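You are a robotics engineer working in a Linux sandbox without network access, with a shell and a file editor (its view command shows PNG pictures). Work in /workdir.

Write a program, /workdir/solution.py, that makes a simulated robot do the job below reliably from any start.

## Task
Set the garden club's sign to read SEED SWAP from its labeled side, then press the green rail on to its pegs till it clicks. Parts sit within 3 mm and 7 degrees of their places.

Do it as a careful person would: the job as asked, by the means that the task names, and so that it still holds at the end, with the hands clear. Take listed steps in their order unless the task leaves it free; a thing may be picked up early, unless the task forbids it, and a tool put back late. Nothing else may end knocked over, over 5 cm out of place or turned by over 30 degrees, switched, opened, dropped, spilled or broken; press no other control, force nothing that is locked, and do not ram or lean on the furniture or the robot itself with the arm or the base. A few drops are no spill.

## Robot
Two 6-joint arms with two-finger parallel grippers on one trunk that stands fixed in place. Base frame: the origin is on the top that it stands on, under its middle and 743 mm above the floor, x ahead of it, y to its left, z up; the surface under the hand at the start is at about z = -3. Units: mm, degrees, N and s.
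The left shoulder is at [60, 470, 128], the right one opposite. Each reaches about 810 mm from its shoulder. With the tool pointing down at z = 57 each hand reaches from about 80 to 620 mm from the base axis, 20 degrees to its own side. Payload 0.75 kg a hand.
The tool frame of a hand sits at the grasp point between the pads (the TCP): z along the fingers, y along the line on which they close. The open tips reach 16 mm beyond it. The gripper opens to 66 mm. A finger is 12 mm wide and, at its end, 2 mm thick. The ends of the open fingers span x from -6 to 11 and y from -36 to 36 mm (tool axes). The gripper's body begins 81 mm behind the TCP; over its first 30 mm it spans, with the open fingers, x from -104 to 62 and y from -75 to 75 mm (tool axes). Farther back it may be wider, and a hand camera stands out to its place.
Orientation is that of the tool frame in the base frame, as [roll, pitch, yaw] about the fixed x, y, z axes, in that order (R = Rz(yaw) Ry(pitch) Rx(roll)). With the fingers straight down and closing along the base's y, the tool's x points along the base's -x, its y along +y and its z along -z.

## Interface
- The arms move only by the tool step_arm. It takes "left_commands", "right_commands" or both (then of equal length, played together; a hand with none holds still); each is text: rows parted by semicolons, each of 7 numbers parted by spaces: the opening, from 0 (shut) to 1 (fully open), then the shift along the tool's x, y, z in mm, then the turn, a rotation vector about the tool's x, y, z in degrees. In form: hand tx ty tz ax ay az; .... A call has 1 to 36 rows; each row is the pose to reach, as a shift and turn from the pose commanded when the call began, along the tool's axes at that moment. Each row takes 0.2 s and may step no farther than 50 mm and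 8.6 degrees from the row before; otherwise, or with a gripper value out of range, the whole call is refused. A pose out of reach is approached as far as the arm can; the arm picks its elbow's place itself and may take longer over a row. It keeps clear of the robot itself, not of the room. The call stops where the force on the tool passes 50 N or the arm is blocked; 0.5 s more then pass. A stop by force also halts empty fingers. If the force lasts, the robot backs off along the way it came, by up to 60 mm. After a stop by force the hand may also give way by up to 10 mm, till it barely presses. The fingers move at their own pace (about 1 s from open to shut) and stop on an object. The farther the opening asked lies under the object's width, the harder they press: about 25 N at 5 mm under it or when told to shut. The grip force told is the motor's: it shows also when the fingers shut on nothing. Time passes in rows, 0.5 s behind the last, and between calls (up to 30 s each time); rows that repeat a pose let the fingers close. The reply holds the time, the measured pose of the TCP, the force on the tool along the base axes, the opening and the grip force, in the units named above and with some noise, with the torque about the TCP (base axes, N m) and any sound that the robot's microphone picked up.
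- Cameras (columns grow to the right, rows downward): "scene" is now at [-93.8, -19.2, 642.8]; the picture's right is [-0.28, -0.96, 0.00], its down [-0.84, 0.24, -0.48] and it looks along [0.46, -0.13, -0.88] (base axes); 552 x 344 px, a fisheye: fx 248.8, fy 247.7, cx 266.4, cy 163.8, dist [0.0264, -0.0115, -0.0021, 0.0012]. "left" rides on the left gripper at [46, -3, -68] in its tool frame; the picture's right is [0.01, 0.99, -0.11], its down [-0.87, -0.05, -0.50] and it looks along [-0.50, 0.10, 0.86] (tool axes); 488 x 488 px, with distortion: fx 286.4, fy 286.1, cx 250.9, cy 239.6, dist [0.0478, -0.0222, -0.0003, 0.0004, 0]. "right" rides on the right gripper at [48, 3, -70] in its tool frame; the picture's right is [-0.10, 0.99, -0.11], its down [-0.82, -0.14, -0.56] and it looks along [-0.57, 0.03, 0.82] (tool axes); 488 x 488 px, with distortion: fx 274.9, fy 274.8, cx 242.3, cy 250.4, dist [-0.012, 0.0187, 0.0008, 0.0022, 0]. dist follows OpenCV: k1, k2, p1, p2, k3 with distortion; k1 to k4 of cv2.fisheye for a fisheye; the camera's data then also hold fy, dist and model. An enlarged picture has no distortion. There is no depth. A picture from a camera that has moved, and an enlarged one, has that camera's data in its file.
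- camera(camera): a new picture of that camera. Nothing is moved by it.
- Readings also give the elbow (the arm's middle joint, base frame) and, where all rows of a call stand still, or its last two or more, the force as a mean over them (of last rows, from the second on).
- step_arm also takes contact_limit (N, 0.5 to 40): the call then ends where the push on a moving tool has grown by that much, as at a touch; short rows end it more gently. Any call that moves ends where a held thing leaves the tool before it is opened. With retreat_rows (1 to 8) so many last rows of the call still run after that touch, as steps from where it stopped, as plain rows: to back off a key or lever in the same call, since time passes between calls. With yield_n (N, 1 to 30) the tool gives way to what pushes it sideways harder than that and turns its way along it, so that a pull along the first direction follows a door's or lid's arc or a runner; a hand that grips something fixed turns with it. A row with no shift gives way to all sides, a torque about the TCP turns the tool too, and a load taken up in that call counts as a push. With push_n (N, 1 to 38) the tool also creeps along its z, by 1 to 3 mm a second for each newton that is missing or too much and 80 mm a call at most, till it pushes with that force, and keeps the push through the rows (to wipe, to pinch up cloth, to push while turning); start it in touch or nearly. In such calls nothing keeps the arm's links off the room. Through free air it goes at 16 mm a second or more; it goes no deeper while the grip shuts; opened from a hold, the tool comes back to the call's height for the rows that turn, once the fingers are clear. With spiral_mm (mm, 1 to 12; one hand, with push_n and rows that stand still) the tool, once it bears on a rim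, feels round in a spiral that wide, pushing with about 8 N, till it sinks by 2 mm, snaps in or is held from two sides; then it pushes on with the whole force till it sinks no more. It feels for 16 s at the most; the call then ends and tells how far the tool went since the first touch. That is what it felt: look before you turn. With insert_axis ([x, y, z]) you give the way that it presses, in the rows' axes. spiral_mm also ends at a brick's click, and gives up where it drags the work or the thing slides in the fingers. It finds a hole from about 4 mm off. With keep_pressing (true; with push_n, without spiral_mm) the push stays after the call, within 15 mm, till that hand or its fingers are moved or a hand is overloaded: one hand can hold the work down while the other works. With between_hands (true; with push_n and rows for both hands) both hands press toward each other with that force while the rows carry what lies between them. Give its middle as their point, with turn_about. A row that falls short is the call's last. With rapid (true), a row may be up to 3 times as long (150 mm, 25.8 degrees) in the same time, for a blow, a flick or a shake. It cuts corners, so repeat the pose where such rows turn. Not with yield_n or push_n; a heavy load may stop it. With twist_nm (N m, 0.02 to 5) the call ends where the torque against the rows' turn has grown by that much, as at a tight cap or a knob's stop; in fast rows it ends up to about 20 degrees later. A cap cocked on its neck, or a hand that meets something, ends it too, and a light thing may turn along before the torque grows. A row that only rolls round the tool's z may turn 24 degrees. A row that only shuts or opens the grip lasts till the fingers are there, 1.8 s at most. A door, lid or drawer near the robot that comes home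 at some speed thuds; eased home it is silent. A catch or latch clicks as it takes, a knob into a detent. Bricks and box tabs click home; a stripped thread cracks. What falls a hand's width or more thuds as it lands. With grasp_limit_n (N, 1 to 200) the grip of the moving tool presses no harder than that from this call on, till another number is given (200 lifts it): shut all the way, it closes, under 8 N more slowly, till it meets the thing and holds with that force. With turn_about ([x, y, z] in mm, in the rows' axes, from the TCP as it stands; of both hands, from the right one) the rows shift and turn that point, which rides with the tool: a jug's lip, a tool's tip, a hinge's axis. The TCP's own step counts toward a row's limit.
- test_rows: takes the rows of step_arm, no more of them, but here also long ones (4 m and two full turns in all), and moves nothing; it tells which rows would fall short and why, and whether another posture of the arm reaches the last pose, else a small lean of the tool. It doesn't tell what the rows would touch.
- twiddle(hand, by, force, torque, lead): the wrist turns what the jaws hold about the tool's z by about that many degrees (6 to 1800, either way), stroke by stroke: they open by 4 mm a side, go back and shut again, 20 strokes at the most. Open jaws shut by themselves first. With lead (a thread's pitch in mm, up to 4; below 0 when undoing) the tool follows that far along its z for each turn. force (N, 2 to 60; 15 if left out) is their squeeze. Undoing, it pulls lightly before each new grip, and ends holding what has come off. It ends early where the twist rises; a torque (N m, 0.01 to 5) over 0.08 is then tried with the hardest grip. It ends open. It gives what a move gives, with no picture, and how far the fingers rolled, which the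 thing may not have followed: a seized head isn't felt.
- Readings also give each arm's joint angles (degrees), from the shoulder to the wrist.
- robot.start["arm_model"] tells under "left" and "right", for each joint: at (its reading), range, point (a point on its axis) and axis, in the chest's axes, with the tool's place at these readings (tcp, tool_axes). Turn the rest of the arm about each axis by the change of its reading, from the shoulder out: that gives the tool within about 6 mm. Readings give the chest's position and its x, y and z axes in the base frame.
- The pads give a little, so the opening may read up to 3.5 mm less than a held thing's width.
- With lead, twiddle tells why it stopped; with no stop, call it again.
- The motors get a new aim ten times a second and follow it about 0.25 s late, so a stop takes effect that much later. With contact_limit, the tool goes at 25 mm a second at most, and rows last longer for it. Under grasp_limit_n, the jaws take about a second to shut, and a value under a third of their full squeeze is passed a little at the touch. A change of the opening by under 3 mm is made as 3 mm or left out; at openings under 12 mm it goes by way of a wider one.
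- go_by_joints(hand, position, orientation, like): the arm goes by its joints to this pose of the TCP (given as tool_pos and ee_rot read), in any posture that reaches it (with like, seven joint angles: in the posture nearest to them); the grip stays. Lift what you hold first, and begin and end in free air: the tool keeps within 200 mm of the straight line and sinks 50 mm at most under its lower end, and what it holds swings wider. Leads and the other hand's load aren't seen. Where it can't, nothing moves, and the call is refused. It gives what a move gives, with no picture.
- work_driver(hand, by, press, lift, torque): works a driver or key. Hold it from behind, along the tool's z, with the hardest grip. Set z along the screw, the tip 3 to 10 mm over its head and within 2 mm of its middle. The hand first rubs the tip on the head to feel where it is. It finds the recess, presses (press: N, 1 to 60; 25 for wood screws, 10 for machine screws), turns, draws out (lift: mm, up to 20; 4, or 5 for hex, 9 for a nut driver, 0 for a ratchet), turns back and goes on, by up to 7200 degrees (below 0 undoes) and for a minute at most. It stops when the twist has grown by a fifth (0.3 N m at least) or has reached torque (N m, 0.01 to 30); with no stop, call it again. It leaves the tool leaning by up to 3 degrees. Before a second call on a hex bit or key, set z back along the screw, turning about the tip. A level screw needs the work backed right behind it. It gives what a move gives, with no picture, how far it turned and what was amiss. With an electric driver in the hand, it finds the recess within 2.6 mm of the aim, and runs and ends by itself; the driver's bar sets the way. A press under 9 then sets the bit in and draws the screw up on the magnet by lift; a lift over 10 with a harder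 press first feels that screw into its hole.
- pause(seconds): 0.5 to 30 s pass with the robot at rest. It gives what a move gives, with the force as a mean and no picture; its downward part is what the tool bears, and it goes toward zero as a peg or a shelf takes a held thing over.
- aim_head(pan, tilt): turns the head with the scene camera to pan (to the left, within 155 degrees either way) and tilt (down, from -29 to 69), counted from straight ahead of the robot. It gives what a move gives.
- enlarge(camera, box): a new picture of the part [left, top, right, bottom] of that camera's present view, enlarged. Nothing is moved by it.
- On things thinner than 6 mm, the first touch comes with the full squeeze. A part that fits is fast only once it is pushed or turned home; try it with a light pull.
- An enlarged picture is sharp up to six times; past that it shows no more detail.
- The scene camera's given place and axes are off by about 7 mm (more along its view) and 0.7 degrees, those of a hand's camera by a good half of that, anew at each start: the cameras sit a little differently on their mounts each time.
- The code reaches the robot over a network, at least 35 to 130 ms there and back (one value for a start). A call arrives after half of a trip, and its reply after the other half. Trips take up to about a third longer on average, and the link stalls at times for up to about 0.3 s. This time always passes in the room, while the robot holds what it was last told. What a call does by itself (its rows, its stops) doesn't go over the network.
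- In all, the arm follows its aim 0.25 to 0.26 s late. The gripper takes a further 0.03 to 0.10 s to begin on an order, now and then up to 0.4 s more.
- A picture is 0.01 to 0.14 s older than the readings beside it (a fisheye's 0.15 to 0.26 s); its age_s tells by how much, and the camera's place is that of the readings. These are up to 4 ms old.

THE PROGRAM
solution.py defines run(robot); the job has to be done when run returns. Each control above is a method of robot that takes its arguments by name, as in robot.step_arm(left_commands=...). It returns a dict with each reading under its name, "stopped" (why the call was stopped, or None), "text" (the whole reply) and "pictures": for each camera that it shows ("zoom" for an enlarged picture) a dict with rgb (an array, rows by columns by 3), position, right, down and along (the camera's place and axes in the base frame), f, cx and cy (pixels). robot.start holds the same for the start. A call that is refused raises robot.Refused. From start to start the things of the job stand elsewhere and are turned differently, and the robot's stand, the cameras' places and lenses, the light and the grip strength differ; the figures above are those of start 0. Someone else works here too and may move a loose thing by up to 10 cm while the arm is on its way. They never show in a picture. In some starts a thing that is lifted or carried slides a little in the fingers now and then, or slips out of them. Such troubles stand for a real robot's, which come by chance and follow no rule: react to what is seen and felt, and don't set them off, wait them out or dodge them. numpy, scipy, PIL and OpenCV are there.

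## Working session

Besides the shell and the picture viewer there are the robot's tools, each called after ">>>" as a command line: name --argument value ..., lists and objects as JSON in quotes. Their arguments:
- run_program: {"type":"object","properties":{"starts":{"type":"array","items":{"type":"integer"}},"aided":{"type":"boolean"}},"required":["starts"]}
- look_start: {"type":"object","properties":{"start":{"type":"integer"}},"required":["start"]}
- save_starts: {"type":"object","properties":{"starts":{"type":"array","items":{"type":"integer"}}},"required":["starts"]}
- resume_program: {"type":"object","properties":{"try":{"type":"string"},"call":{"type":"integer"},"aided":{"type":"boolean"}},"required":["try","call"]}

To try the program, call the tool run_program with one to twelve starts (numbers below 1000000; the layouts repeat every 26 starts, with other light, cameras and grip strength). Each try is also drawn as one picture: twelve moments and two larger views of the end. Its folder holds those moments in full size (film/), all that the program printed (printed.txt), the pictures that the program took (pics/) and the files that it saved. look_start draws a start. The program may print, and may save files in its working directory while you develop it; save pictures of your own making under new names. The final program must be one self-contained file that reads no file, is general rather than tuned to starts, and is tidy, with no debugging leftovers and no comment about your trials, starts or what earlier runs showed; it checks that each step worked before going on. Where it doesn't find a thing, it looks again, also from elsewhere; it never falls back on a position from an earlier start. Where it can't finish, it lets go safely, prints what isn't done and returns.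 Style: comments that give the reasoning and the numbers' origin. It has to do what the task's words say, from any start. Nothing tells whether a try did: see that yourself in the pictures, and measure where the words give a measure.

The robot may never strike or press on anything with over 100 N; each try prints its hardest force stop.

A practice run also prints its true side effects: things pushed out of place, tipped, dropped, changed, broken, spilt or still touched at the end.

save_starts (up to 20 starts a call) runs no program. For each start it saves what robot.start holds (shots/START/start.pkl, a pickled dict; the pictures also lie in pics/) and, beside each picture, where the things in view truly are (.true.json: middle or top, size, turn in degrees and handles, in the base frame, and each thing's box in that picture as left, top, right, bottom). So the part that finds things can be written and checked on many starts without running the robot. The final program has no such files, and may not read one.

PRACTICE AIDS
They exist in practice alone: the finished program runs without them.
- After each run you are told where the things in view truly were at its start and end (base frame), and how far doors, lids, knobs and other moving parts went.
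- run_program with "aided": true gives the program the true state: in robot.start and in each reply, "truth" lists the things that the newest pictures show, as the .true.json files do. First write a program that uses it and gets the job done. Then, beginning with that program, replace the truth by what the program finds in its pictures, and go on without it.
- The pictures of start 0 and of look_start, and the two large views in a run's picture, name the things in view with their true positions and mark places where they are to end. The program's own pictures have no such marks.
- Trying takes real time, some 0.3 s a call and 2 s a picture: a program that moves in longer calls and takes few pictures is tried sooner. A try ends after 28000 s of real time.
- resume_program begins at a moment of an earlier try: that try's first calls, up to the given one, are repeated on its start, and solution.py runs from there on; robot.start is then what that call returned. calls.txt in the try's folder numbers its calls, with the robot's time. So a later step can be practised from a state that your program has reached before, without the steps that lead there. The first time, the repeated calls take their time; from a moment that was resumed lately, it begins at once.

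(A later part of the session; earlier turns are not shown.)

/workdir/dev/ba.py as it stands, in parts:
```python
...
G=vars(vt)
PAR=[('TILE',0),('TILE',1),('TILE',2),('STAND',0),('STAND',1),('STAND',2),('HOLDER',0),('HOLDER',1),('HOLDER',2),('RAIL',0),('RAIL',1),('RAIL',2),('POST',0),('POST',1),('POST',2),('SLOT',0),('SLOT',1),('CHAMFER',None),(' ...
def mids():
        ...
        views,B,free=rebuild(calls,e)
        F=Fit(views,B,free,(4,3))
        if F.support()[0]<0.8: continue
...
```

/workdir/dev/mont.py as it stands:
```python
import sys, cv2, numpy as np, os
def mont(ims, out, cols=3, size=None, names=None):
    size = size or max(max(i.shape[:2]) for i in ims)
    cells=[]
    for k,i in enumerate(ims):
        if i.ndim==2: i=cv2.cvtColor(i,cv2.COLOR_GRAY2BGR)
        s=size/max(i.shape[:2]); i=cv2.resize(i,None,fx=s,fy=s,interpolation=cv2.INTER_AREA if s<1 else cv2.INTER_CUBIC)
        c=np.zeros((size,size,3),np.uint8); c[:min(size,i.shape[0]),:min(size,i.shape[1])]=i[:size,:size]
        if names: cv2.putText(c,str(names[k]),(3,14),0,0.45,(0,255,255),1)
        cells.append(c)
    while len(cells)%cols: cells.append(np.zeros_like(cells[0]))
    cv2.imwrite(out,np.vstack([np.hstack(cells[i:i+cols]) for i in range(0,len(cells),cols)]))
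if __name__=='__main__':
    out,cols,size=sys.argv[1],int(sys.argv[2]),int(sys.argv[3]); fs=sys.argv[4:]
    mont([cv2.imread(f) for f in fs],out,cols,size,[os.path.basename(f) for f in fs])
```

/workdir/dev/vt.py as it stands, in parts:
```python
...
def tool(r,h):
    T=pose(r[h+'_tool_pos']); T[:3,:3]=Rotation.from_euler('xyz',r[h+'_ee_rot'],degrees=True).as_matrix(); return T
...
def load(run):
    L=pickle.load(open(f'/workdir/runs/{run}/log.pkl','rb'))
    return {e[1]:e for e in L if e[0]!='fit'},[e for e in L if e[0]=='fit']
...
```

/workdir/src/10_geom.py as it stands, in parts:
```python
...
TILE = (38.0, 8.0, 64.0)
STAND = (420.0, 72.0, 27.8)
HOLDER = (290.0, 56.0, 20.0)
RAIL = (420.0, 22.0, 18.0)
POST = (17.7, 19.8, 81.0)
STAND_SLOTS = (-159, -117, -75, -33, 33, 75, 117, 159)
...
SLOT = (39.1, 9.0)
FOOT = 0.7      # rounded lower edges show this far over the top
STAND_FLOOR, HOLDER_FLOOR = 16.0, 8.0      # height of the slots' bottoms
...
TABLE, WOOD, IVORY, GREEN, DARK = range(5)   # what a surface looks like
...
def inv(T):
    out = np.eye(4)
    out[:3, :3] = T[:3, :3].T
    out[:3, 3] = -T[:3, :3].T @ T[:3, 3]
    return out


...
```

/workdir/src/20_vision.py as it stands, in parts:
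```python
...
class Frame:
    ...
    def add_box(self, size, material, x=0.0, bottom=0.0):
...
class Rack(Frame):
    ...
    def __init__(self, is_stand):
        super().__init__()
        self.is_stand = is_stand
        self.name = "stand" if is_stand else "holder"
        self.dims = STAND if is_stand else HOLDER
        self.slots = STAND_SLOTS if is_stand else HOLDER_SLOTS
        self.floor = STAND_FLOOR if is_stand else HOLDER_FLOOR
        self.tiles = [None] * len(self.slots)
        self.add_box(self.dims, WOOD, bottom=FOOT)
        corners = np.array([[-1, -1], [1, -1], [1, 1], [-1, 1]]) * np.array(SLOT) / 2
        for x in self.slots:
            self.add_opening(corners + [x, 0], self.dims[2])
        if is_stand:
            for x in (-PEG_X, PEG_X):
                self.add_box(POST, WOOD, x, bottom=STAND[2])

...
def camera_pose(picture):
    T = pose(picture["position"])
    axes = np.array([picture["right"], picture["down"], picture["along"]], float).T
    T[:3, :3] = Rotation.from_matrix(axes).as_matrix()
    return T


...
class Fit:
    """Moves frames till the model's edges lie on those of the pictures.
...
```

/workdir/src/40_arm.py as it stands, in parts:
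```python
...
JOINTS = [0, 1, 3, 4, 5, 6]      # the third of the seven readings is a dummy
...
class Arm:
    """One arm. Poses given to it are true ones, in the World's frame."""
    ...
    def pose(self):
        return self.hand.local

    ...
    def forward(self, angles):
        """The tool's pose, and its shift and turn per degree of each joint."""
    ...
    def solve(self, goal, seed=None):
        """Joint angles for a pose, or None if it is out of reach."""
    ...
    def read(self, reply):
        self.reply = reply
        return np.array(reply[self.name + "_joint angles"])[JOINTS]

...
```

```bash
cd /workdir; cut -c1-170 runs/006_start0/printed.txt
```

```text
[1] True [-3.97 1.05 -1.75 -0.33 -0.67 -0.06]
[3] True [-0.06 -2.27 2.5 -0.03 0.33 0.54]
[11] scale 1.0337271782149802 1.0547619047619048
[14] look l [0.3 -12.6 -8.5 2.9 -3.1 -2] 0.88 199 x2
[18] look r [-0.8 -6 -0.9 0.2 1.2 -1.4] 0.86 203 x1
[19] [('P', True), ('E', True), ('B', False), ('E', True), ('A', False), ('W', False), ('R', False), ('S', True), ('S', True), ('D', True)]
[19] MOVE l:9+>2-
[21] look l [3.9 -0.3 -2.6 0.8 0.9 -0.2] 0.90 50 x1
[23] look l [-0.1 -0.2 1.9 -0 -0.2 -0.3] 0.95 59 x1
[25] look l [0.1 -0.6 0.7 -0.1 -0.1 -0.2] 0.96 63 x1
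[25] pick off [-0.34 0.08 -0.56] [-0.06 0.05 0.19]
[26] width 7.4
[28] look l [1.2 1 -0.9 0.3 1.9 0.1] 0.88 54 x1 [0.8 -0.6 -0.2 1.6 -0.2 -2.7] 0.98 10
[28] in hand [0.64 -0.62 0.1 -0.13 -0.13 -2.87]
[32] look l [2.6 -1.3 -2.9 0 -3.1 0.3] 1.00 62 x1 [0.3 -0 -1 0.1 -0.5 0.2] 0.73 11
[34] look l [0.1 -1.1 2 -0.3 -0.1 0] 1.00 53 x1 [-0.1 -0 -0.9 -0.1 0.3 0.1] 0.73 11
[34] mid [1.27 1.1 78.22 0.09 -0.09 0.07]
[37] look l [0 -0.6 0.6 0.1 -0.3 0] 0.99 67 x1 [-0.6 0.2 -1.9 -0.4 1 1.3] 0.94 28
[37] low [-0.01 0.66 17.55 -0.11 1.23 1.12]
[40] look l [0.6 -0 -0.4 -0 0.3 0.2] 0.97 57 x1 [0.1 0.2 -0.9 -0.2 0.2 0.8] 1.00 32
[40] low [-0.37 0.33 15.25 -0.69 1.62 1.25]
[43] look l [-0.1 -0 -0.3 0.1 -0 -0] 0.97 57 x1 [0 0 -0.2 -0.1 0.1 0.2] 1.00 30
[43] low [-0.36 0.17 14.83 -0.72 1.77 0.19]
[46] look l [0.2 -0.6 0.9 -0.2 0.1 -0.3] 0.91 57 x1 [0.1 0.1 -0.6 -0 0.1 -0] 1.00 12
[46] in [0.46 0.22 3.43 -1.35 2.81 -0.35] [0.7, -0.9, 3.5]
[49] look l [0.5 0 0.3 -0.1 0.5 0.2] 0.95 155 x1 [0.6 -0.1 -2.3 -0.2 0.1 -0.2] 1.00 42
[49] seated [0.61 -0.08 -2.31 -0.15 0.08 -0.18]
[50] MOVE l:11+>1-
[52] look l [-3.3 5.4 0 -0.2 0.5 -0.3] 0.98 102 x1
[54] look l [0.2 -0.7 0.9 0.1 0.1 0.1] 0.96 83 x1
[56] look l [0.5 -0.7 1.7 -0.3 0.2 0.1] 0.93 76 x1
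[56] pick off [-0.52 -0.28 -1.09] [0.17 0.28 -0.1]
[57] width 7.4
[59] look l [0.5 1.3 -0.8 0.2 -0.1 -0] 0.89 57 x1 [1.1 -1 -0.2 -0.1 -0.2 -1.7] 1.00 13
[59] in hand [0.48 -0.19 -0.48 -0.2 -0.25 -1.78]
[63] look l [0.4 -3.3 -3.2 0.3 -1.1 0.1] 1.00 39 x1 [-0.1 -0.2 -0.4 -0.2 0.4 0.2] 1.00 14
[65] look l [-0 -1.5 1 -0.2 -0.3 -0] 0.97 39 x1 [-0 -0.1 -0.3 -0.2 0.1 0.1] 1.00 14
[65] mid [-0.37 -0.26 77.34 -0 0.41 0.11]
[68] look l [0.4 -0.1 -0.1 0.1 0.1 -0.1] 0.95 66 x1 [0.1 0.3 0 -0.1 0.1 0.9] 1.00 31
[68] low [0.16 0.66 19.38 -0.19 0.12 0.68]
[71] look l [0.4 0.2 -0.5 0 0.1 0.2] 0.97 63 x1 [-0 0 0.2 -0 -0 0.2] 1.00 31
[71] low [0.17 0.34 18.83 -0.29 0.09 0.34]
[74] look l [-0.2 0.4 -0.4 0.2 -0.1 -0] 0.83 49 x3 [0.2 0.1 0.2 0.2 -0.2 -0.2] 0.99 11
[74] in [0.2 -0.16 2.62 -0.9 1.76 0.06] [0.4, 1.0, 4.2]
[77] look l [0.3 -0.3 0 -0 0.5 0.1] 0.93 154 x1 [0.3 -0.3 -2.2 -0.2 0.3 0] 0.97 31
[77] seated [0.31 -0.33 -2.15 -0.21 0.28 0.04]
[78] MOVE r:16->4+
[81] look r [3.8 0.6 -0.2 -0.2 0.5 0.2] 0.98 57 x1
[83] look r [0.6 0.7 1.8 0.1 -0.1 -0] 1.00 70 x1
[85] look r [-0.6 0.7 -0.1 -0.1 -0 0.2] 0.99 79 x1
[85] pick off [1 0.73 0.11] [-0.02 0.06 -0.22]
[87] look r [0.8 -0.3 0.4 0.1 -0.1 -0.2] 0.90 64 x1
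[87] pick off [-0.42 -0.68 0.06] [-0.03 0.06 0.21]
[88] width 7.4
[90] look r [0 -0.9 -0.1 -0 0.1 -0.1] 0.88 63 x1 [-0.4 -0.3 0.1 0.1 -0.3 -1.5] 1.00 22
[90] in hand [1.38 0.46 0.26 -0.03 -0.37 -1.17]
[94] look r [-3.3 -3.8 -2.8 -0 -1.2 0.1] 1.00 48 x1 [-0 -0.1 0.4 -0.1 0.1 -0.1] 1.00 15
[96] look r [1.8 -0.5 0.5 0.1 -0.1 -0.3] 1.00 41 x1 [0.1 -0 0.7 -0 0.2 -0.1] 1.00 15
[96] mid [-0.24 3.57 75.91 0.18 0.18 -0.63]
[99] look r [0.7 0.4 0.3 -0 0.2 -0.1] 0.82 46 x3 [-0.3 -0 -0.2 0 0.5 0.1] 1.00 33
[99] low [1.73 0.31 15.19 -0.2 -0.04 0.06]
[102] look r [-0.5 -0.2 -0.4 -0.1 0 0.1] 0.85 50 x3 [0 -0 -0 -0 -0 0.1] 0.97 31
[102] low [0.5 -0.09 13.75 -0.21 0.17 0.2]
[105] look r [-0 -0.3 0.4 -0 0 -0] 0.85 45 x3 [-0 -0 0.1 -0 0 0.1] 0.97 33
[105] low [0.84 -0.14 12.44 -0.24 0.05 0.29]
[108] look r [-0.6 0.7 -0.1 0.1 -0 -0.1] 0.84 51 x3 [-0.1 0 0.2 0.1 0.2 0.1] 0.91 22
[108] low [-0.34 0.09 10.96 -0.17 0.46 -0.06]
[111] look r [0.3 -0.2 1.6 -0 -0 -0] 0.80 45 x3 [-0.1 0 0.1 0 0.1 0.1] 0.92 22
[111] in [0.13 0.11 5.12 -0.19 0.04 -0.02] [-1.7, -8.0, 0.9]
[114] look r [0.7 0.2 0 0.1 0 0] 0.90 171 x1 [-0.4 0.2 -2.1 0.2 0.3 0.1] 0.98 48
[114] seated [-0.4 0.2 -2.08 0.16 0.31 0.08]
[115] MOVE r:15->5+
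[117] look r [-0.1 1.6 -2.1 -0.2 1.2 0.2] 0.86 79 x1
[119] look r [-1.4 0.7 0.9 0.2 -0.3 -0.2] 0.98 87 x1
[121] look r [-0.9 1 0.7 -0.1 -0.1 0.5] 0.97 77 x1
[121] pick off [0.39 0.77 -0.2] [-0.19 0.17 -0.73]
[123] look r [0.4 -0.8 -1 -0.1 0.1 -0.5] 0.96 76 x1
[123] pick off [-1 -0.21 1.57] [-0.06 0.37 0.75]
[124] width 7.4
[126] look r [0.1 -0.6 -0 -0.1 0 0.1] 0.89 63 x1 [-0.4 -0.3 0.1 -0.2 -0.3 -1.5] 1.00 23
[126] in hand [1.49 0.14 1.73 -0.12 -0.67 -0.6]
[130] look r [0.2 -0.2 -0.4 0.3 -0.6 0.2] 0.97 48 x1 [-0.1 -0.1 0.4 -0.1 0.3 -0] 1.00 19
[132] look r [0.5 0.5 1.3 0.1 -0.1 -0.1] 0.95 43 x1 [-0 -0 0.1 0.1 0.4 -0] 1.00 14
[132] mid [-1.05 1.58 78.08 0.55 0.59 -0.09]
[135] look r [1 0.5 0.4 -0.1 0.4 -0.1] 0.87 53 x1 [-0.1 -0 0.4 0 0.1 0] 0.97 28
[135] low [-0.65 0.06 18.93 -0.53 0.14 -0.22]
[138] look r [-0.1 -0.7 -1.1 -0.4 0.1 -0.2] 0.82 42 x3 [-0 -0 0.2 0 0.1 0.1] 0.97 28
[138] low [1.5 -0.14 16.08 -0.59 -0.55 -0.17]
[141] look r [0.2 0.3 -0.3 0.1 0 0.1] 0.81 55 x3 [0 -0 0 -0 -0 0.] 0.97 27
[141] low [-0.34 0.1 15.77 -0.59 -0.16 0.13]
[144] look r [0.1 0.5 1.9 0.4 0 -0.1] 0.81 46 x3 [-0.2 0 0.2 0.1 0.2 0.1] 0.95 19
[144] in [0.24 -0.01 5.1 -0.73 -0.8 0.14] [-2.1, -7.5, 2.1]
[147] look r [-0.4 -4 0.2 0.3 -0.2 0.1] 0.91 141 x3 [2 0.1 -2.2 0.1 1.1 0] 0.99 39
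[147] seated [2.04 0.1 -2.18 0.11 1.12 0.05]
cpu 15 s                                                                                                                                                                  
```

```bash
cd /workdir/dev; cat > jr.py <<'E'
from vt import *
import sys
class R: pass
def track(run):
    calls,fits=load(run); r=R(); r.start=calls[0][3]; arms={n:Arm(r,n) for n in ('left','right')}; out=[]
    for n in sorted(k for k in calls if k>0):
        name,_,k,rep=calls[n]
        if name=='go_by_joints':
            a=arms[k['hand']]; T=pose(k['position']); T[:3,:3]=Rotation.from_euler('xyz',k['orientation'],degrees=True).as_matrix(); a.aim=a.solve(T,np.array(k['like'])[JOINTS]); a.angles=a.read(rep)
        if name=='step_arm':
            for h,a in arms.items():
                if h+'_commands' in k:
                    T0=a.forward(a.aim)[0]; q0=a.aim; r0=a.angles
                    rows=[[float(x) for x in row.split()] for row in k[h+'_commands'].split(';')]
                    for row in rows: a.aim=a.solve(T0@pose(row[1:4],row[4:]),a.aim)
                    a.angles=a.read(rep); out.append((n,h,len(rows),a.aim-q0,a.angles-r0,a.aim-a.angles,a.angles,rep['time']))
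    return out
if __name__=='__main__':
    for n,h,k,da,dq,lag,q,t in track(sys.argv[1]):
        if int(sys.argv[2])<=n<=int(sys.argv[3]): print(n,h[0],'%2d'%k,'daim',' '.join('%6.2f'%x for x in da),'| dq',' '.join('%6.2f'%x for x in dq),'| lag',' '.join('%5.2f'%x for x in lag),'|',q.round().astype(int))
E
python3 jr.py 006_start0 20 148
```

```text
20 l 17 daim  58.16  17.11   1.22   0.40 -18.41 150.58 | dq  57.90  16.30   1.30   0.30 -18.30 150.80 | lag  0.19 -0.08 -0.90 -0.04 -0.19  0.06 | [ 46  -8 109   4  80 142]
22 l  5 daim   0.61   2.93  11.74  -0.46 -14.96   0.69 | dq   0.60   3.00  10.60  -0.20 -14.70   0.60 | lag  0.19 -0.15  0.24 -0.30 -0.45  0.15 | [ 47  -5 120   4  65 142]
24 l  6 daim  -0.37   4.39   4.64   0.29  -8.87   0.07 | dq   0.00   4.50   4.70  -0.10  -8.80   0.10 | lag -0.18 -0.26  0.18  0.09 -0.53  0.12 | [ 47  -1 124   4  56 142]
26 l  4 daim   0.00   0.00   0.00   0.00   0.00   0.00 | dq   0.00   0.00   0.10   0.00  -0.40   0.30 | lag -0.18 -0.26  0.08  0.09 -0.13 -0.18 | [ 47  -1 124   4  56 143]
29 l  6 daim  -0.00  -4.10   0.00   0.00   1.83   0.00 | dq  -0.10  -3.10   0.10   0.10   1.40  -0.10 | lag -0.08 -1.27 -0.02 -0.01  0.30 -0.08 | [ 47  -4 124   4  58 142]
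30 l  8 daim   1.33  -6.29 -14.18  -1.63  20.00   1.56 | dq   1.10  -6.60 -13.20  -1.50  20.10   1.30 | lag  0.15 -0.96 -1.00 -0.14  0.20  0.18 | [ 48 -10 111   3  78 144]
31 l 34 daim  23.63   4.22  -3.44  -0.74   0.55 -162.00 | dq  23.70   4.30  -4.00  -0.90   0.60 -161.90 | lag  0.08 -1.04 -0.44  0.02  0.15  0.08 | [ 72  -6 107   2  78 -18]
33 l  3 daim  -1.61   2.48   2.70   3.16  -3.16  -2.78 | dq  -1.60   1.40   2.50   3.20  -3.00  -2.70 | lag  0.07  0.04 -0.24 -0.02 -0.01  0.00 | [ 70  -5 110   5  75 -21]
35 l  7 daim   0.18   4.06   7.53   0.04 -11.47  -0.00 | dq   0.10   4.10   7.40   0.00 -11.30  -0.20 | lag  0.14 -0.00 -0.11  0.02 -0.18  0.20 | [ 70  -1 117   5  64 -21]
38 l  2 daim   0.11  -0.00   0.00   0.00   0.28  -1.00 | dq   0.10   0.30   0.00   0.00   0.10  -0.60 | lag  0.16 -0.30 -0.11  0.03  0.00 -0.20 | [ 70   0 117   5  64 -22]
41 l  2 daim   0.09  -0.00   0.00  -0.00  -0.22  -1.16 | dq   0.00   0.00   0.00   0.00   0.00  -1.20 | lag  0.25 -0.30 -0.11  0.02 -0.22 -0.16 | [ 70   0 117   5  64 -23]
44 l  5 daim   0.00   2.09   0.00  -0.00  -0.80   0.00 | dq   0.00   1.90   0.00   0.10  -0.90  -0.40 | lag  0.25 -0.11 -0.11 -0.08 -0.12  0.24 | [ 70   2 117   5  63 -23]
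47 l  3 daim   0.00   0.00   0.00   0.00   0.00   0.00 | dq   0.00   0.10   0.00   0.00   0.00   0.00 | lag  0.25 -0.21 -0.11 -0.08 -0.12  0.24 | [ 70   2 117   5  63 -23]
50 l  7 daim  -0.00  -7.44 -14.35  -0.00  20.53   0.02 | dq   0.10  -6.30 -13.70   0.00  20.40   0.20 | lag  0.15 -1.35 -0.76 -0.08  0.00  0.06 | [ 70  -5 103   5  84 -23]
51 l 35 daim -13.40  13.88 -14.66  -0.58  -0.61 175.24 | dq -13.20  12.70 -14.40  -0.70  -0.80 175.10 | lag -0.05 -0.17 -1.02  0.04  0.19  0.20 | [ 57   8  89   4  83 152]
53 l  5 daim   0.40   4.36   8.86  -0.51 -12.44   0.71 | dq   0.20   4.50   7.60  -0.40 -11.80   0.60 | lag  0.15 -0.32  0.24 -0.07 -0.44  0.31 | [ 58  12  97   4  71 153]
55 l  6 daim  -0.20   3.00   4.80  -0.02  -8.07   0.07 | dq   0.00   2.90   5.10   0.00  -8.40   0.20 | lag -0.05 -0.21 -0.06 -0.09 -0.12  0.18 | [ 58  15 102   4  62 153]
57 l  4 daim   0.00   0.00   0.00   0.00   0.00   0.00 | dq  -0.10   0.10   0.00  -0.10   0.00   0.00 | lag  0.05 -0.31 -0.06  0.01 -0.12  0.18 | [ 57  16 102   4  62 153]
60 l  6 daim  -0.00  -3.56   0.00  -0.00   1.21  -0.00 | dq   0.00  -2.20   0.00   0.20   1.10   0.00 | lag  0.05 -1.67 -0.06 -0.19 -0.00  0.18 | [ 57  13 102   4  64 153]
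61 l  8 daim   0.36  -3.83 -14.82   0.02  19.02  -0.51 | dq   0.30  -4.00 -13.70  -0.10  18.40  -0.20 | lag  0.11 -1.50 -1.17 -0.07  0.61 -0.13 | [ 58   9  88   4  82 153]
62 l 34 daim  10.22 -21.94  26.62  -0.10  -2.79 -176.21 | dq  10.10 -22.50  25.70  -0.20  -2.20 -176.40 | lag  0.23 -0.94 -0.26  0.03  0.02  0.05 | [ 68 -13 114   4  80 -24]
64 l  3 daim  -1.09   1.56   4.66   1.08  -5.60  -1.78 | dq  -0.80   0.80   4.40   0.90  -5.40  -1.50 | lag -0.06 -0.17  0.00  0.21 -0.19 -0.23 | [ 67 -12 118   5  74 -25]
66 l  6 daim  -0.18   4.23   7.84   0.18 -12.44  -0.32 | dq  -0.20   4.10   7.70   0.30 -12.20  -0.50 | lag -0.04 -0.04  0.15  0.09 -0.43 -0.04 | [ 67  -8 126   5  62 -26]
69 l  2 daim   0.29  -0.00   0.00   0.00   0.11  -0.57 | dq   0.00   0.10   0.20   0.10  -0.20  -0.60 | lag  0.25 -0.14 -0.05 -0.01 -0.12 -0.01 | [ 67  -8 126   5  62 -26]
72 l  7 daim   0.00   3.23  -0.00   0.00  -1.16  -0.00 | dq   0.30   3.30   0.00  -0.20  -1.30   0.20 | lag -0.05 -0.21 -0.05  0.19  0.02 -0.21 | [ 67  -5 126   5  61 -26]
75 l  3 daim   0.00   0.00   0.00   0.00   0.00   0.00 | dq   0.00   0.00   0.00   0.00   0.00   0.00 | lag -0.05 -0.21 -0.05  0.19  0.02 -0.21 | [ 67  -5 126   5  61 -26]
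78 l  7 daim  -0.00  -8.24 -15.16  -0.00  21.25   0.02 | dq   0.00  -7.30 -14.40   0.00  21.10  -0.10 | lag -0.05 -1.14 -0.82  0.19  0.17 -0.10 | [ 67 -12 112   5  82 -26]
79 l 20 daim -79.94 -11.32  -4.48  -1.08  14.32  15.38 | dq -80.10 -12.40  -4.50  -0.80  14.50  14.90 | lag  0.11 -0.06 -0.79 -0.09 -0.01  0.39 | [-13 -25 107   4  96 -11]
80 r 15 daim  54.92   9.96   8.14   0.28 -17.33 138.45 | dq  54.50   9.00   8.40   0.40 -17.60 138.40 | lag  0.07  0.26 -1.22 -0.03  0.06 -0.03 | [ 49 -15 115  -1  79 131]
82 r  5 daim   0.69   4.10  11.89  -0.49 -15.05   1.06 | dq   0.50   4.60  10.60  -0.40 -14.70   1.00 | lag  0.25 -0.25  0.07 -0.12 -0.29  0.03 | [ 49 -10 126  -1  64 132]
84 r  6 daim   0.00   4.23   4.90  -0.00  -9.49  -0.21 | dq   0.20   4.20   4.90  -0.10  -9.60  -0.10 | lag  0.06 -0.22  0.07 -0.02 -0.18 -0.08 | [ 50  -6 130  -1  54 132]
86 r  2 daim  -0.66   0.00  -0.00  -0.00   0.44  -0.03 | dq  -0.40   0.10   0.00   0.00   0.00   0.00 | lag -0.21 -0.32  0.07 -0.02  0.27 -0.11 | [ 49  -6 130  -1  54 132]
88 r  4 daim   0.00   0.00   0.00   0.00   0.00   0.00 | dq  -0.10   0.00   0.00   0.00   0.00  -0.10 | lag -0.11 -0.32  0.07 -0.02  0.27 -0.01 | [ 49  -6 130  -1  54 132]
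91 r  6 daim   0.00  -4.29  -0.00  -0.00   1.80   0.00 | dq  -0.20  -3.40   0.00   0.00   1.90  -0.20 | lag  0.09 -1.21  0.07 -0.02  0.17  0.19 | [ 49  -9 130  -1  56 132]
92 r  8 daim   0.71  -5.38 -15.91   0.14  21.96  -0.02 | dq   0.80  -5.80 -15.00   0.20  21.80   0.20 | lag  0.00 -0.80 -0.84 -0.08  0.34 -0.04 | [ 50 -15 116  -1  78 132]
93 r 32 daim  31.90  51.05 -68.42  -0.30  18.05 -137.43 | dq  32.00  52.70 -69.60  -0.30  18.80 -137.50 | lag -0.10 -2.45  0.34 -0.08 -0.42  0.03 | [82 38 46 -1 97 -6]
95 r  2 daim  -1.05  -0.30   4.00   1.14  -4.46  -0.75 | dq  -1.10  -0.40   3.80   0.90  -4.50  -0.30 | lag -0.05 -2.35  0.54  0.16 -0.38 -0.42 | [80 37 50  0 92 -6]
97 r  6 daim   0.42   2.80   9.67   0.17 -10.26  -0.36 | dq   0.30   0.80  10.40   0.20 -10.50  -0.40 | lag  0.07 -0.34 -0.19  0.13 -0.14 -0.38 | [81 38 60  0 82 -6]
100 r  2 daim   0.05  -0.00   0.00   0.00  -0.38   0.45 | dq   0.00   0.10   0.00   0.10  -0.30   0.00 | lag  0.12 -0.44 -0.19  0.03 -0.22  0.07 | [81 38 60  0 82 -6]
103 r  2 daim  -0.00  -0.00  -0.00   0.00  -0.11   0.19 | dq   0.00   0.20   0.00   0.00   0.00   0.00 | lag  0.12 -0.64 -0.19  0.03 -0.33  0.26 | [81 38 60  0 82 -6]
106 r  2 daim  -0.00  -0.00   0.00   0.00  -0.19   0.27 | dq  -0.10   0.00   0.30   0.00  -0.60   0.40 | lag  0.22 -0.64 -0.49  0.03  0.07  0.13 | [81 38 60  0 81 -6]
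109 r  4 daim   0.00   0.93   0.00   0.00  -0.35  -0.00 | dq   0.00   0.60   0.10   0.10  -0.20   0.00 | lag  0.22 -0.31 -0.58 -0.07 -0.08  0.13 | [81 39 60  0 81 -6]
112 r  3 daim   0.00   0.00   0.00   0.00   0.00   0.00 | dq   0.00   0.00   0.00  -0.10  -0.10   0.10 | lag  0.22 -0.31 -0.58  0.03  0.02  0.03 | [81 39 60  0 81 -6]
115 r  7 daim  -0.00   0.39 -21.76   0.00  21.10   0.23 | dq   0.10   0.30 -21.00   0.10  20.60   0.00 | lag  0.12 -0.22 -1.35 -0.07  0.53  0.27 | [ 81  39  40   0 101  -6]
116 r 32 daim -23.75 -47.46  68.77  -0.52 -23.11 145.23 | dq -23.50 -46.40  67.30  -0.60 -22.20 144.90 | lag -0.13 -1.28  0.13  0.01 -0.38  0.59 | [ 57  -7 107  -1  79 139]
118 r  5 daim   0.65   5.21  10.73  -0.94 -14.88   1.26 | dq   0.30   4.00  10.90  -0.60 -15.20   1.50 | lag  0.22 -0.07 -0.04 -0.32 -0.07  0.35 | [ 58  -3 118  -1  64 141]
120 r  6 daim  -0.64   4.56   4.02  -0.06  -7.95  -1.39 | dq  -0.20   4.50   4.20  -0.40  -8.10  -0.90 | lag -0.22 -0.01 -0.22  0.02  0.08 -0.14 | [ 57   1 122  -2  56 140]
122 r  2 daim  -0.15   0.00  -0.00   0.00  -0.05   1.23 | dq  -0.30   0.30   0.00   0.10   0.00   1.00 | lag -0.07 -0.31 -0.22 -0.08  0.03  0.08 | [ 57   2 122  -2  56 141]
124 r  4 daim   0.00   0.00   0.00   0.00   0.00   0.00 | dq   0.00   0.00   0.00  -0.10  -0.10   0.20 | lag -0.07 -0.31 -0.22  0.02  0.13 -0.12 | [ 57   2 122  -2  56 141]
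127 r  6 daim  -0.00  -4.36   0.00  -0.00   1.98  -0.00 | dq   0.10  -3.40   0.00   0.00   2.00   0.00 | lag -0.17 -1.27 -0.22  0.02  0.11 -0.12 | [ 57  -2 122  -2  58 141]
128 r  8 daim   0.30  -5.41 -15.23   0.56  20.89  -1.43 | dq   0.00  -5.70 -14.20   0.70  20.50  -1.70 | lag  0.13 -0.98 -1.25 -0.12  0.50  0.15 | [ 57  -7 108  -1  78 139]
129 r 31 daim  23.42  32.11 -41.68   0.18  10.07 -145.00 | dq  23.50  32.80 -42.40   0.20  10.50 -145.00 | lag  0.04 -1.67 -0.53 -0.14  0.07  0.15 | [81 25 65 -1 89 -6]
131 r  3 daim  -0.43   1.77   3.97   0.42  -4.54   0.00 | dq  -0.10   0.30   3.70  -0.10  -4.40   0.10 | lag -0.28 -0.20 -0.26  0.38 -0.07  0.05 | [81 26 69 -1 84 -6]
133 r  6 daim  -0.07   2.60   7.37   0.51  -9.35  -0.32 | dq  -0.30   2.40   7.80   0.90  -9.80  -0.40 | lag -0.05 -0.00 -0.69 -0.01  0.38  0.13 | [80 28 77  0 74 -6]
136 r  2 daim  -0.00  -0.00   0.00   0.00   0.29  -0.21 | dq   0.00   0.40   0.00   0.00   0.30   0.00 | lag -0.05 -0.41 -0.69 -0.01  0.38 -0.08 | [80 28 77  0 75 -6]
139 r  2 daim   0.00  -0.00   0.00  -0.00  -0.49  -0.17 | dq   0.00   0.00   0.00   0.00  -0.40  -0.20 | lag -0.05 -0.41 -0.69 -0.01  0.29 -0.05 | [80 28 77  0 74 -6]
142 r  6 daim   0.00   1.53   0.00  -0.00  -0.60   0.00 | dq   0.00   1.40  -0.10   0.00  -0.20   0.00 | lag -0.05 -0.28 -0.59 -0.01 -0.11 -0.05 | [80 30 77  0 74 -6]
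145 r  3 daim   0.00   0.00   0.00   0.00   0.00   0.00 | dq   0.00   0.00   0.00   0.20  -0.20   0.00 | lag -0.05 -0.28 -0.59 -0.21  0.09 -0.05 | [80 30 77  0 74 -6]
148 r  7 daim  -0.00  -4.38 -16.08   0.18  18.82   0.37 | dq   0.00  -2.60 -16.00  -0.10  18.80   0.30 | lag -0.05 -2.06 -0.67  0.07  0.10  0.01 | [80 27 61  0 93 -6]
```

```bash
cd /workdir && python3 dev/mont.py tmp/b.png 4 470 runs/006_start0/fit_{027,028,034,037,046,049,104,105}.jpg
```

```text
(no output)
```

View /workdir/tmp/b.png

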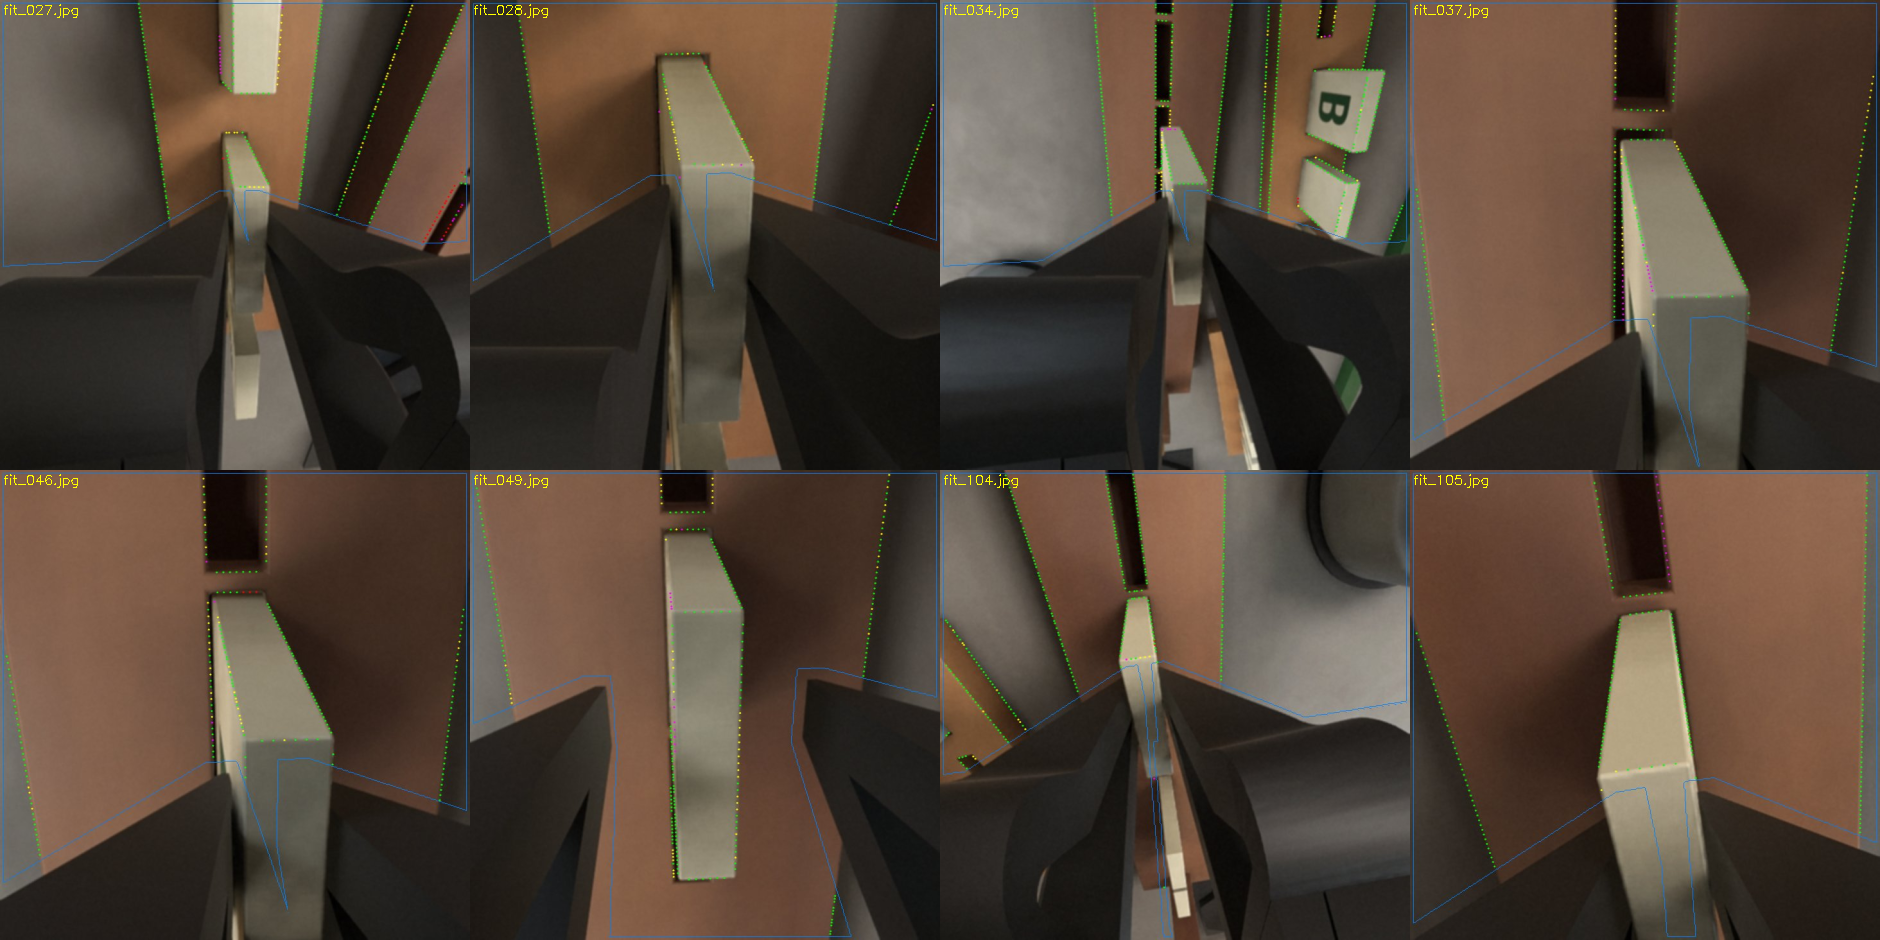

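```bash
cd /workdir/dev; cat > t8.py <<'E'
from vt import *
class R: pass
calls,fits=load('006_start0'); r=R(); r.start=calls[0][3]; a=Arm(r,'right')
E=inv(tool(r.start,'right'))@camera_pose(r.start['pictures']['right']); q0=None
for n in range(133,148):
    name,_,k,rep=calls[n]
    if name=='step_arm':
        q=a.read(rep); q0=q if q0 is None else q0; print(n,'joints',q-q0,rep['time'],rep['right_tool_pos']); print(n,'tool  ',a.solve(tool(rep,'right'),q)-q0)
    else:
        p=rep['pictures']['zoom']; print(n,'  cam ',a.solve(camera_pose(p)@inv(E),q)-q0,p['position'],p.get('age_s'),p['along'])
E
python3 t8.py
cd ..; python3 - <<'E'
p='src/10_geom.py'; s=open(p).read()
s=s.replace("STAND = (420.0, 72.0, 27.8)","STAND = (420.0, 72.0, 30.0)").replace("POST = (17.7, 19.8, 81.0)","POST = (17.7, 19.8, 83.0)").replace("FOOT = 0.7 ","STAND_FOOT = 2.5\nFOOT = 0.7 ")
open(p,'w').write(s)
p='src/20_vision.py'; s=open(p).read()
s=s.replace("self.add_box(self.dims, WOOD, bottom=FOOT)","self.add_box(self.dims, WOOD, bottom=STAND_FOOT if is_stand else FOOT)")
open(p,'w').write(s)
p='dev/ba.py'; s=open(p).read()
s=s.replace("('CHAMFER',None),","('STAND_FOOT',None),('FOOT',None),").replace("F=Fit(views,B,free,(4,3))","F=Fit(views,B,free,(10,6,4,3))").replace("<0.8:","<0.75:")
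open(p,'w').write(s)
E
cd dev; python3 ba.py 005_start0 005_start3 005_start5 006_start0
```

```text
133 joints [0. 0. 0. 0. 0. 0.] 189.5 [142.1, 9.5, 87.5]
133 tool   [-0.05  0.    0.03  0.08 -0.08 -0.01]
134   cam  [-0.01  0.06 -0.04 -0.04  0.11  0.11] [135.1 -39.3 157.3] 0.036 [ 0.01  0.58 -0.81]
135   cam  [-0.01  0.06 -0.04 -0.04  0.11  0.11] [135.1 -39.3 157.3] 0.053 [ 0.01  0.58 -0.81]
136 joints [0.  0.4 0.  0.  0.3 0. ] 190.9 [141.8, 8.1, 84.2]
136 tool   [-0.01  0.45 -0.06 -0.01  0.36  0.05]
137   cam  [-0.    0.44 -0.1  -0.03  0.53  0.11] [134.9 -39.8 155. ] 0.046 [ 0.    0.57 -0.82]
138   cam  [-0.    0.44 -0.1  -0.03  0.53  0.11] [134.9 -39.8 155. ] 0.04 [ 0.    0.57 -0.82]
139 joints [ 0.   0.4  0.   0.  -0.1 -0.2] 192.6 [142.4, 9.5, 84.0]
139 tool   [-0.04  0.4   0.06 -0.05 -0.22 -0.15]
140   cam  [-0.02  0.45 -0.02 -0.07  0.04 -0.13] [135.5 -39.1 154.2] 0.053 [ 0.    0.58 -0.82]
141   cam  [-0.03  0.45 -0.02 -0.06  0.05 -0.14] [135.5 -39.1 154.2] 0.023 [ 0.    0.58 -0.82]
142 joints [ 0.   1.8 -0.1  0.  -0.3 -0.2] 195.1 [142.2, 9.5, 73.3]
142 tool   [-0.05  1.77 -0.13  0.03 -0.29 -0.19]
143   cam  [-0.02  1.85 -0.16 -0.03 -0.21 -0.12] [135.6 -37.5 143.8] 0.051 [ 0.    0.56 -0.83]
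144   cam  [-0.02  1.85 -0.16 -0.03 -0.21 -0.12] [135.6 -37.5 143.8] 0.025 [ 0.    0.56 -0.83]
145 joints [ 0.   1.8 -0.1  0.2 -0.5 -0.2] 198.1 [141.7, 10.4, 72.9]
145 tool   [-0.02  1.82 -0.14  0.16 -0.52 -0.2 ]
146   cam  [-0.03  1.82 -0.13  0.11 -0.36 -0.11] [135.4 -37.2 143.8] 0.038 [-0.    0.56 -0.83]
147   cam  [-0.03  1.82 -0.13  0.11 -0.36 -0.11] [135.4 -37.2 143.8] 0.021 [-0.    0.56 -0.83]
005_start0 15 [-0.12  0.01  0.19  0.07 -0.09 -0.   -0.05 -0.07 -0.03 -0.29  0.28  0.08 -0.27 -0.25 -0.16  0.02 -0.04 -0.17  0.19 -0.78 -0.07  0.05  0.  ]
005_start3 14 [-0.13 -0.    0.08 -0.02 -0.11  0.16  0.06 -0.05 -0.13 -0.12  0.26  0.09 -0.35 -0.19 -0.68  0.03 -0.05  0.33  0.24 -0.56 -0.07  0.11  0.  ]
005_start5 15 [-0.07 -0.03  0.16 -0.15 -0.16  0.2   0.05 -0.04 -0.02  0.05  0.24 -0.07 -0.16 -0.28 -0.56  0.05 -0.02  0.24  0.05 -0.63 -0.06 -0.    0.  ]
006_start0 49 [-0.07 -0.03 -0.08 -0.02 -0.08 -0.11 -0.17  0.02 -0.17 -0.24  0.25  0.05 -0.28 -0.36 -0.54  0.04 -0.01 -0.26  0.13 -0.81 -0.05  0.02  0.03]
TILE 0 37.91 +-0.02; TILE 1 7.97 +-0.01; TILE 2 63.98 +-0.15; STAND 0 419.91 +-0.12; STAND 1 71.89 +-0.02; STAND 2 29.98 +-0.16; HOLDER 0 289.97 +-0.07; HOLDER 1 55.97 +-0.02; HOLDER 2 19.82 +-0.15; RAIL 0 419.87 +-0.15; RAIL 1 22.26 +-0.03; RAIL 2 17.95 +-0.16; POST 0 17.47 +-0.07; POST 1 19.54 +-0.06; POST 2 82.38 +-0.18; SLOT 0 39.14 +-0.02; SLOT 1 8.98 +-0.01; STAND_FOOT None 2.48 +-0.17; FOOT None 0.77 +-0.15; PEG_X None 197.34 +-0.06; HOLE_RADIUS None 4.34 +-0.06; STAND_SLOTS o 33.04 +-0.03; STAND_FLOOR None 16.02 +-0.17; 
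```

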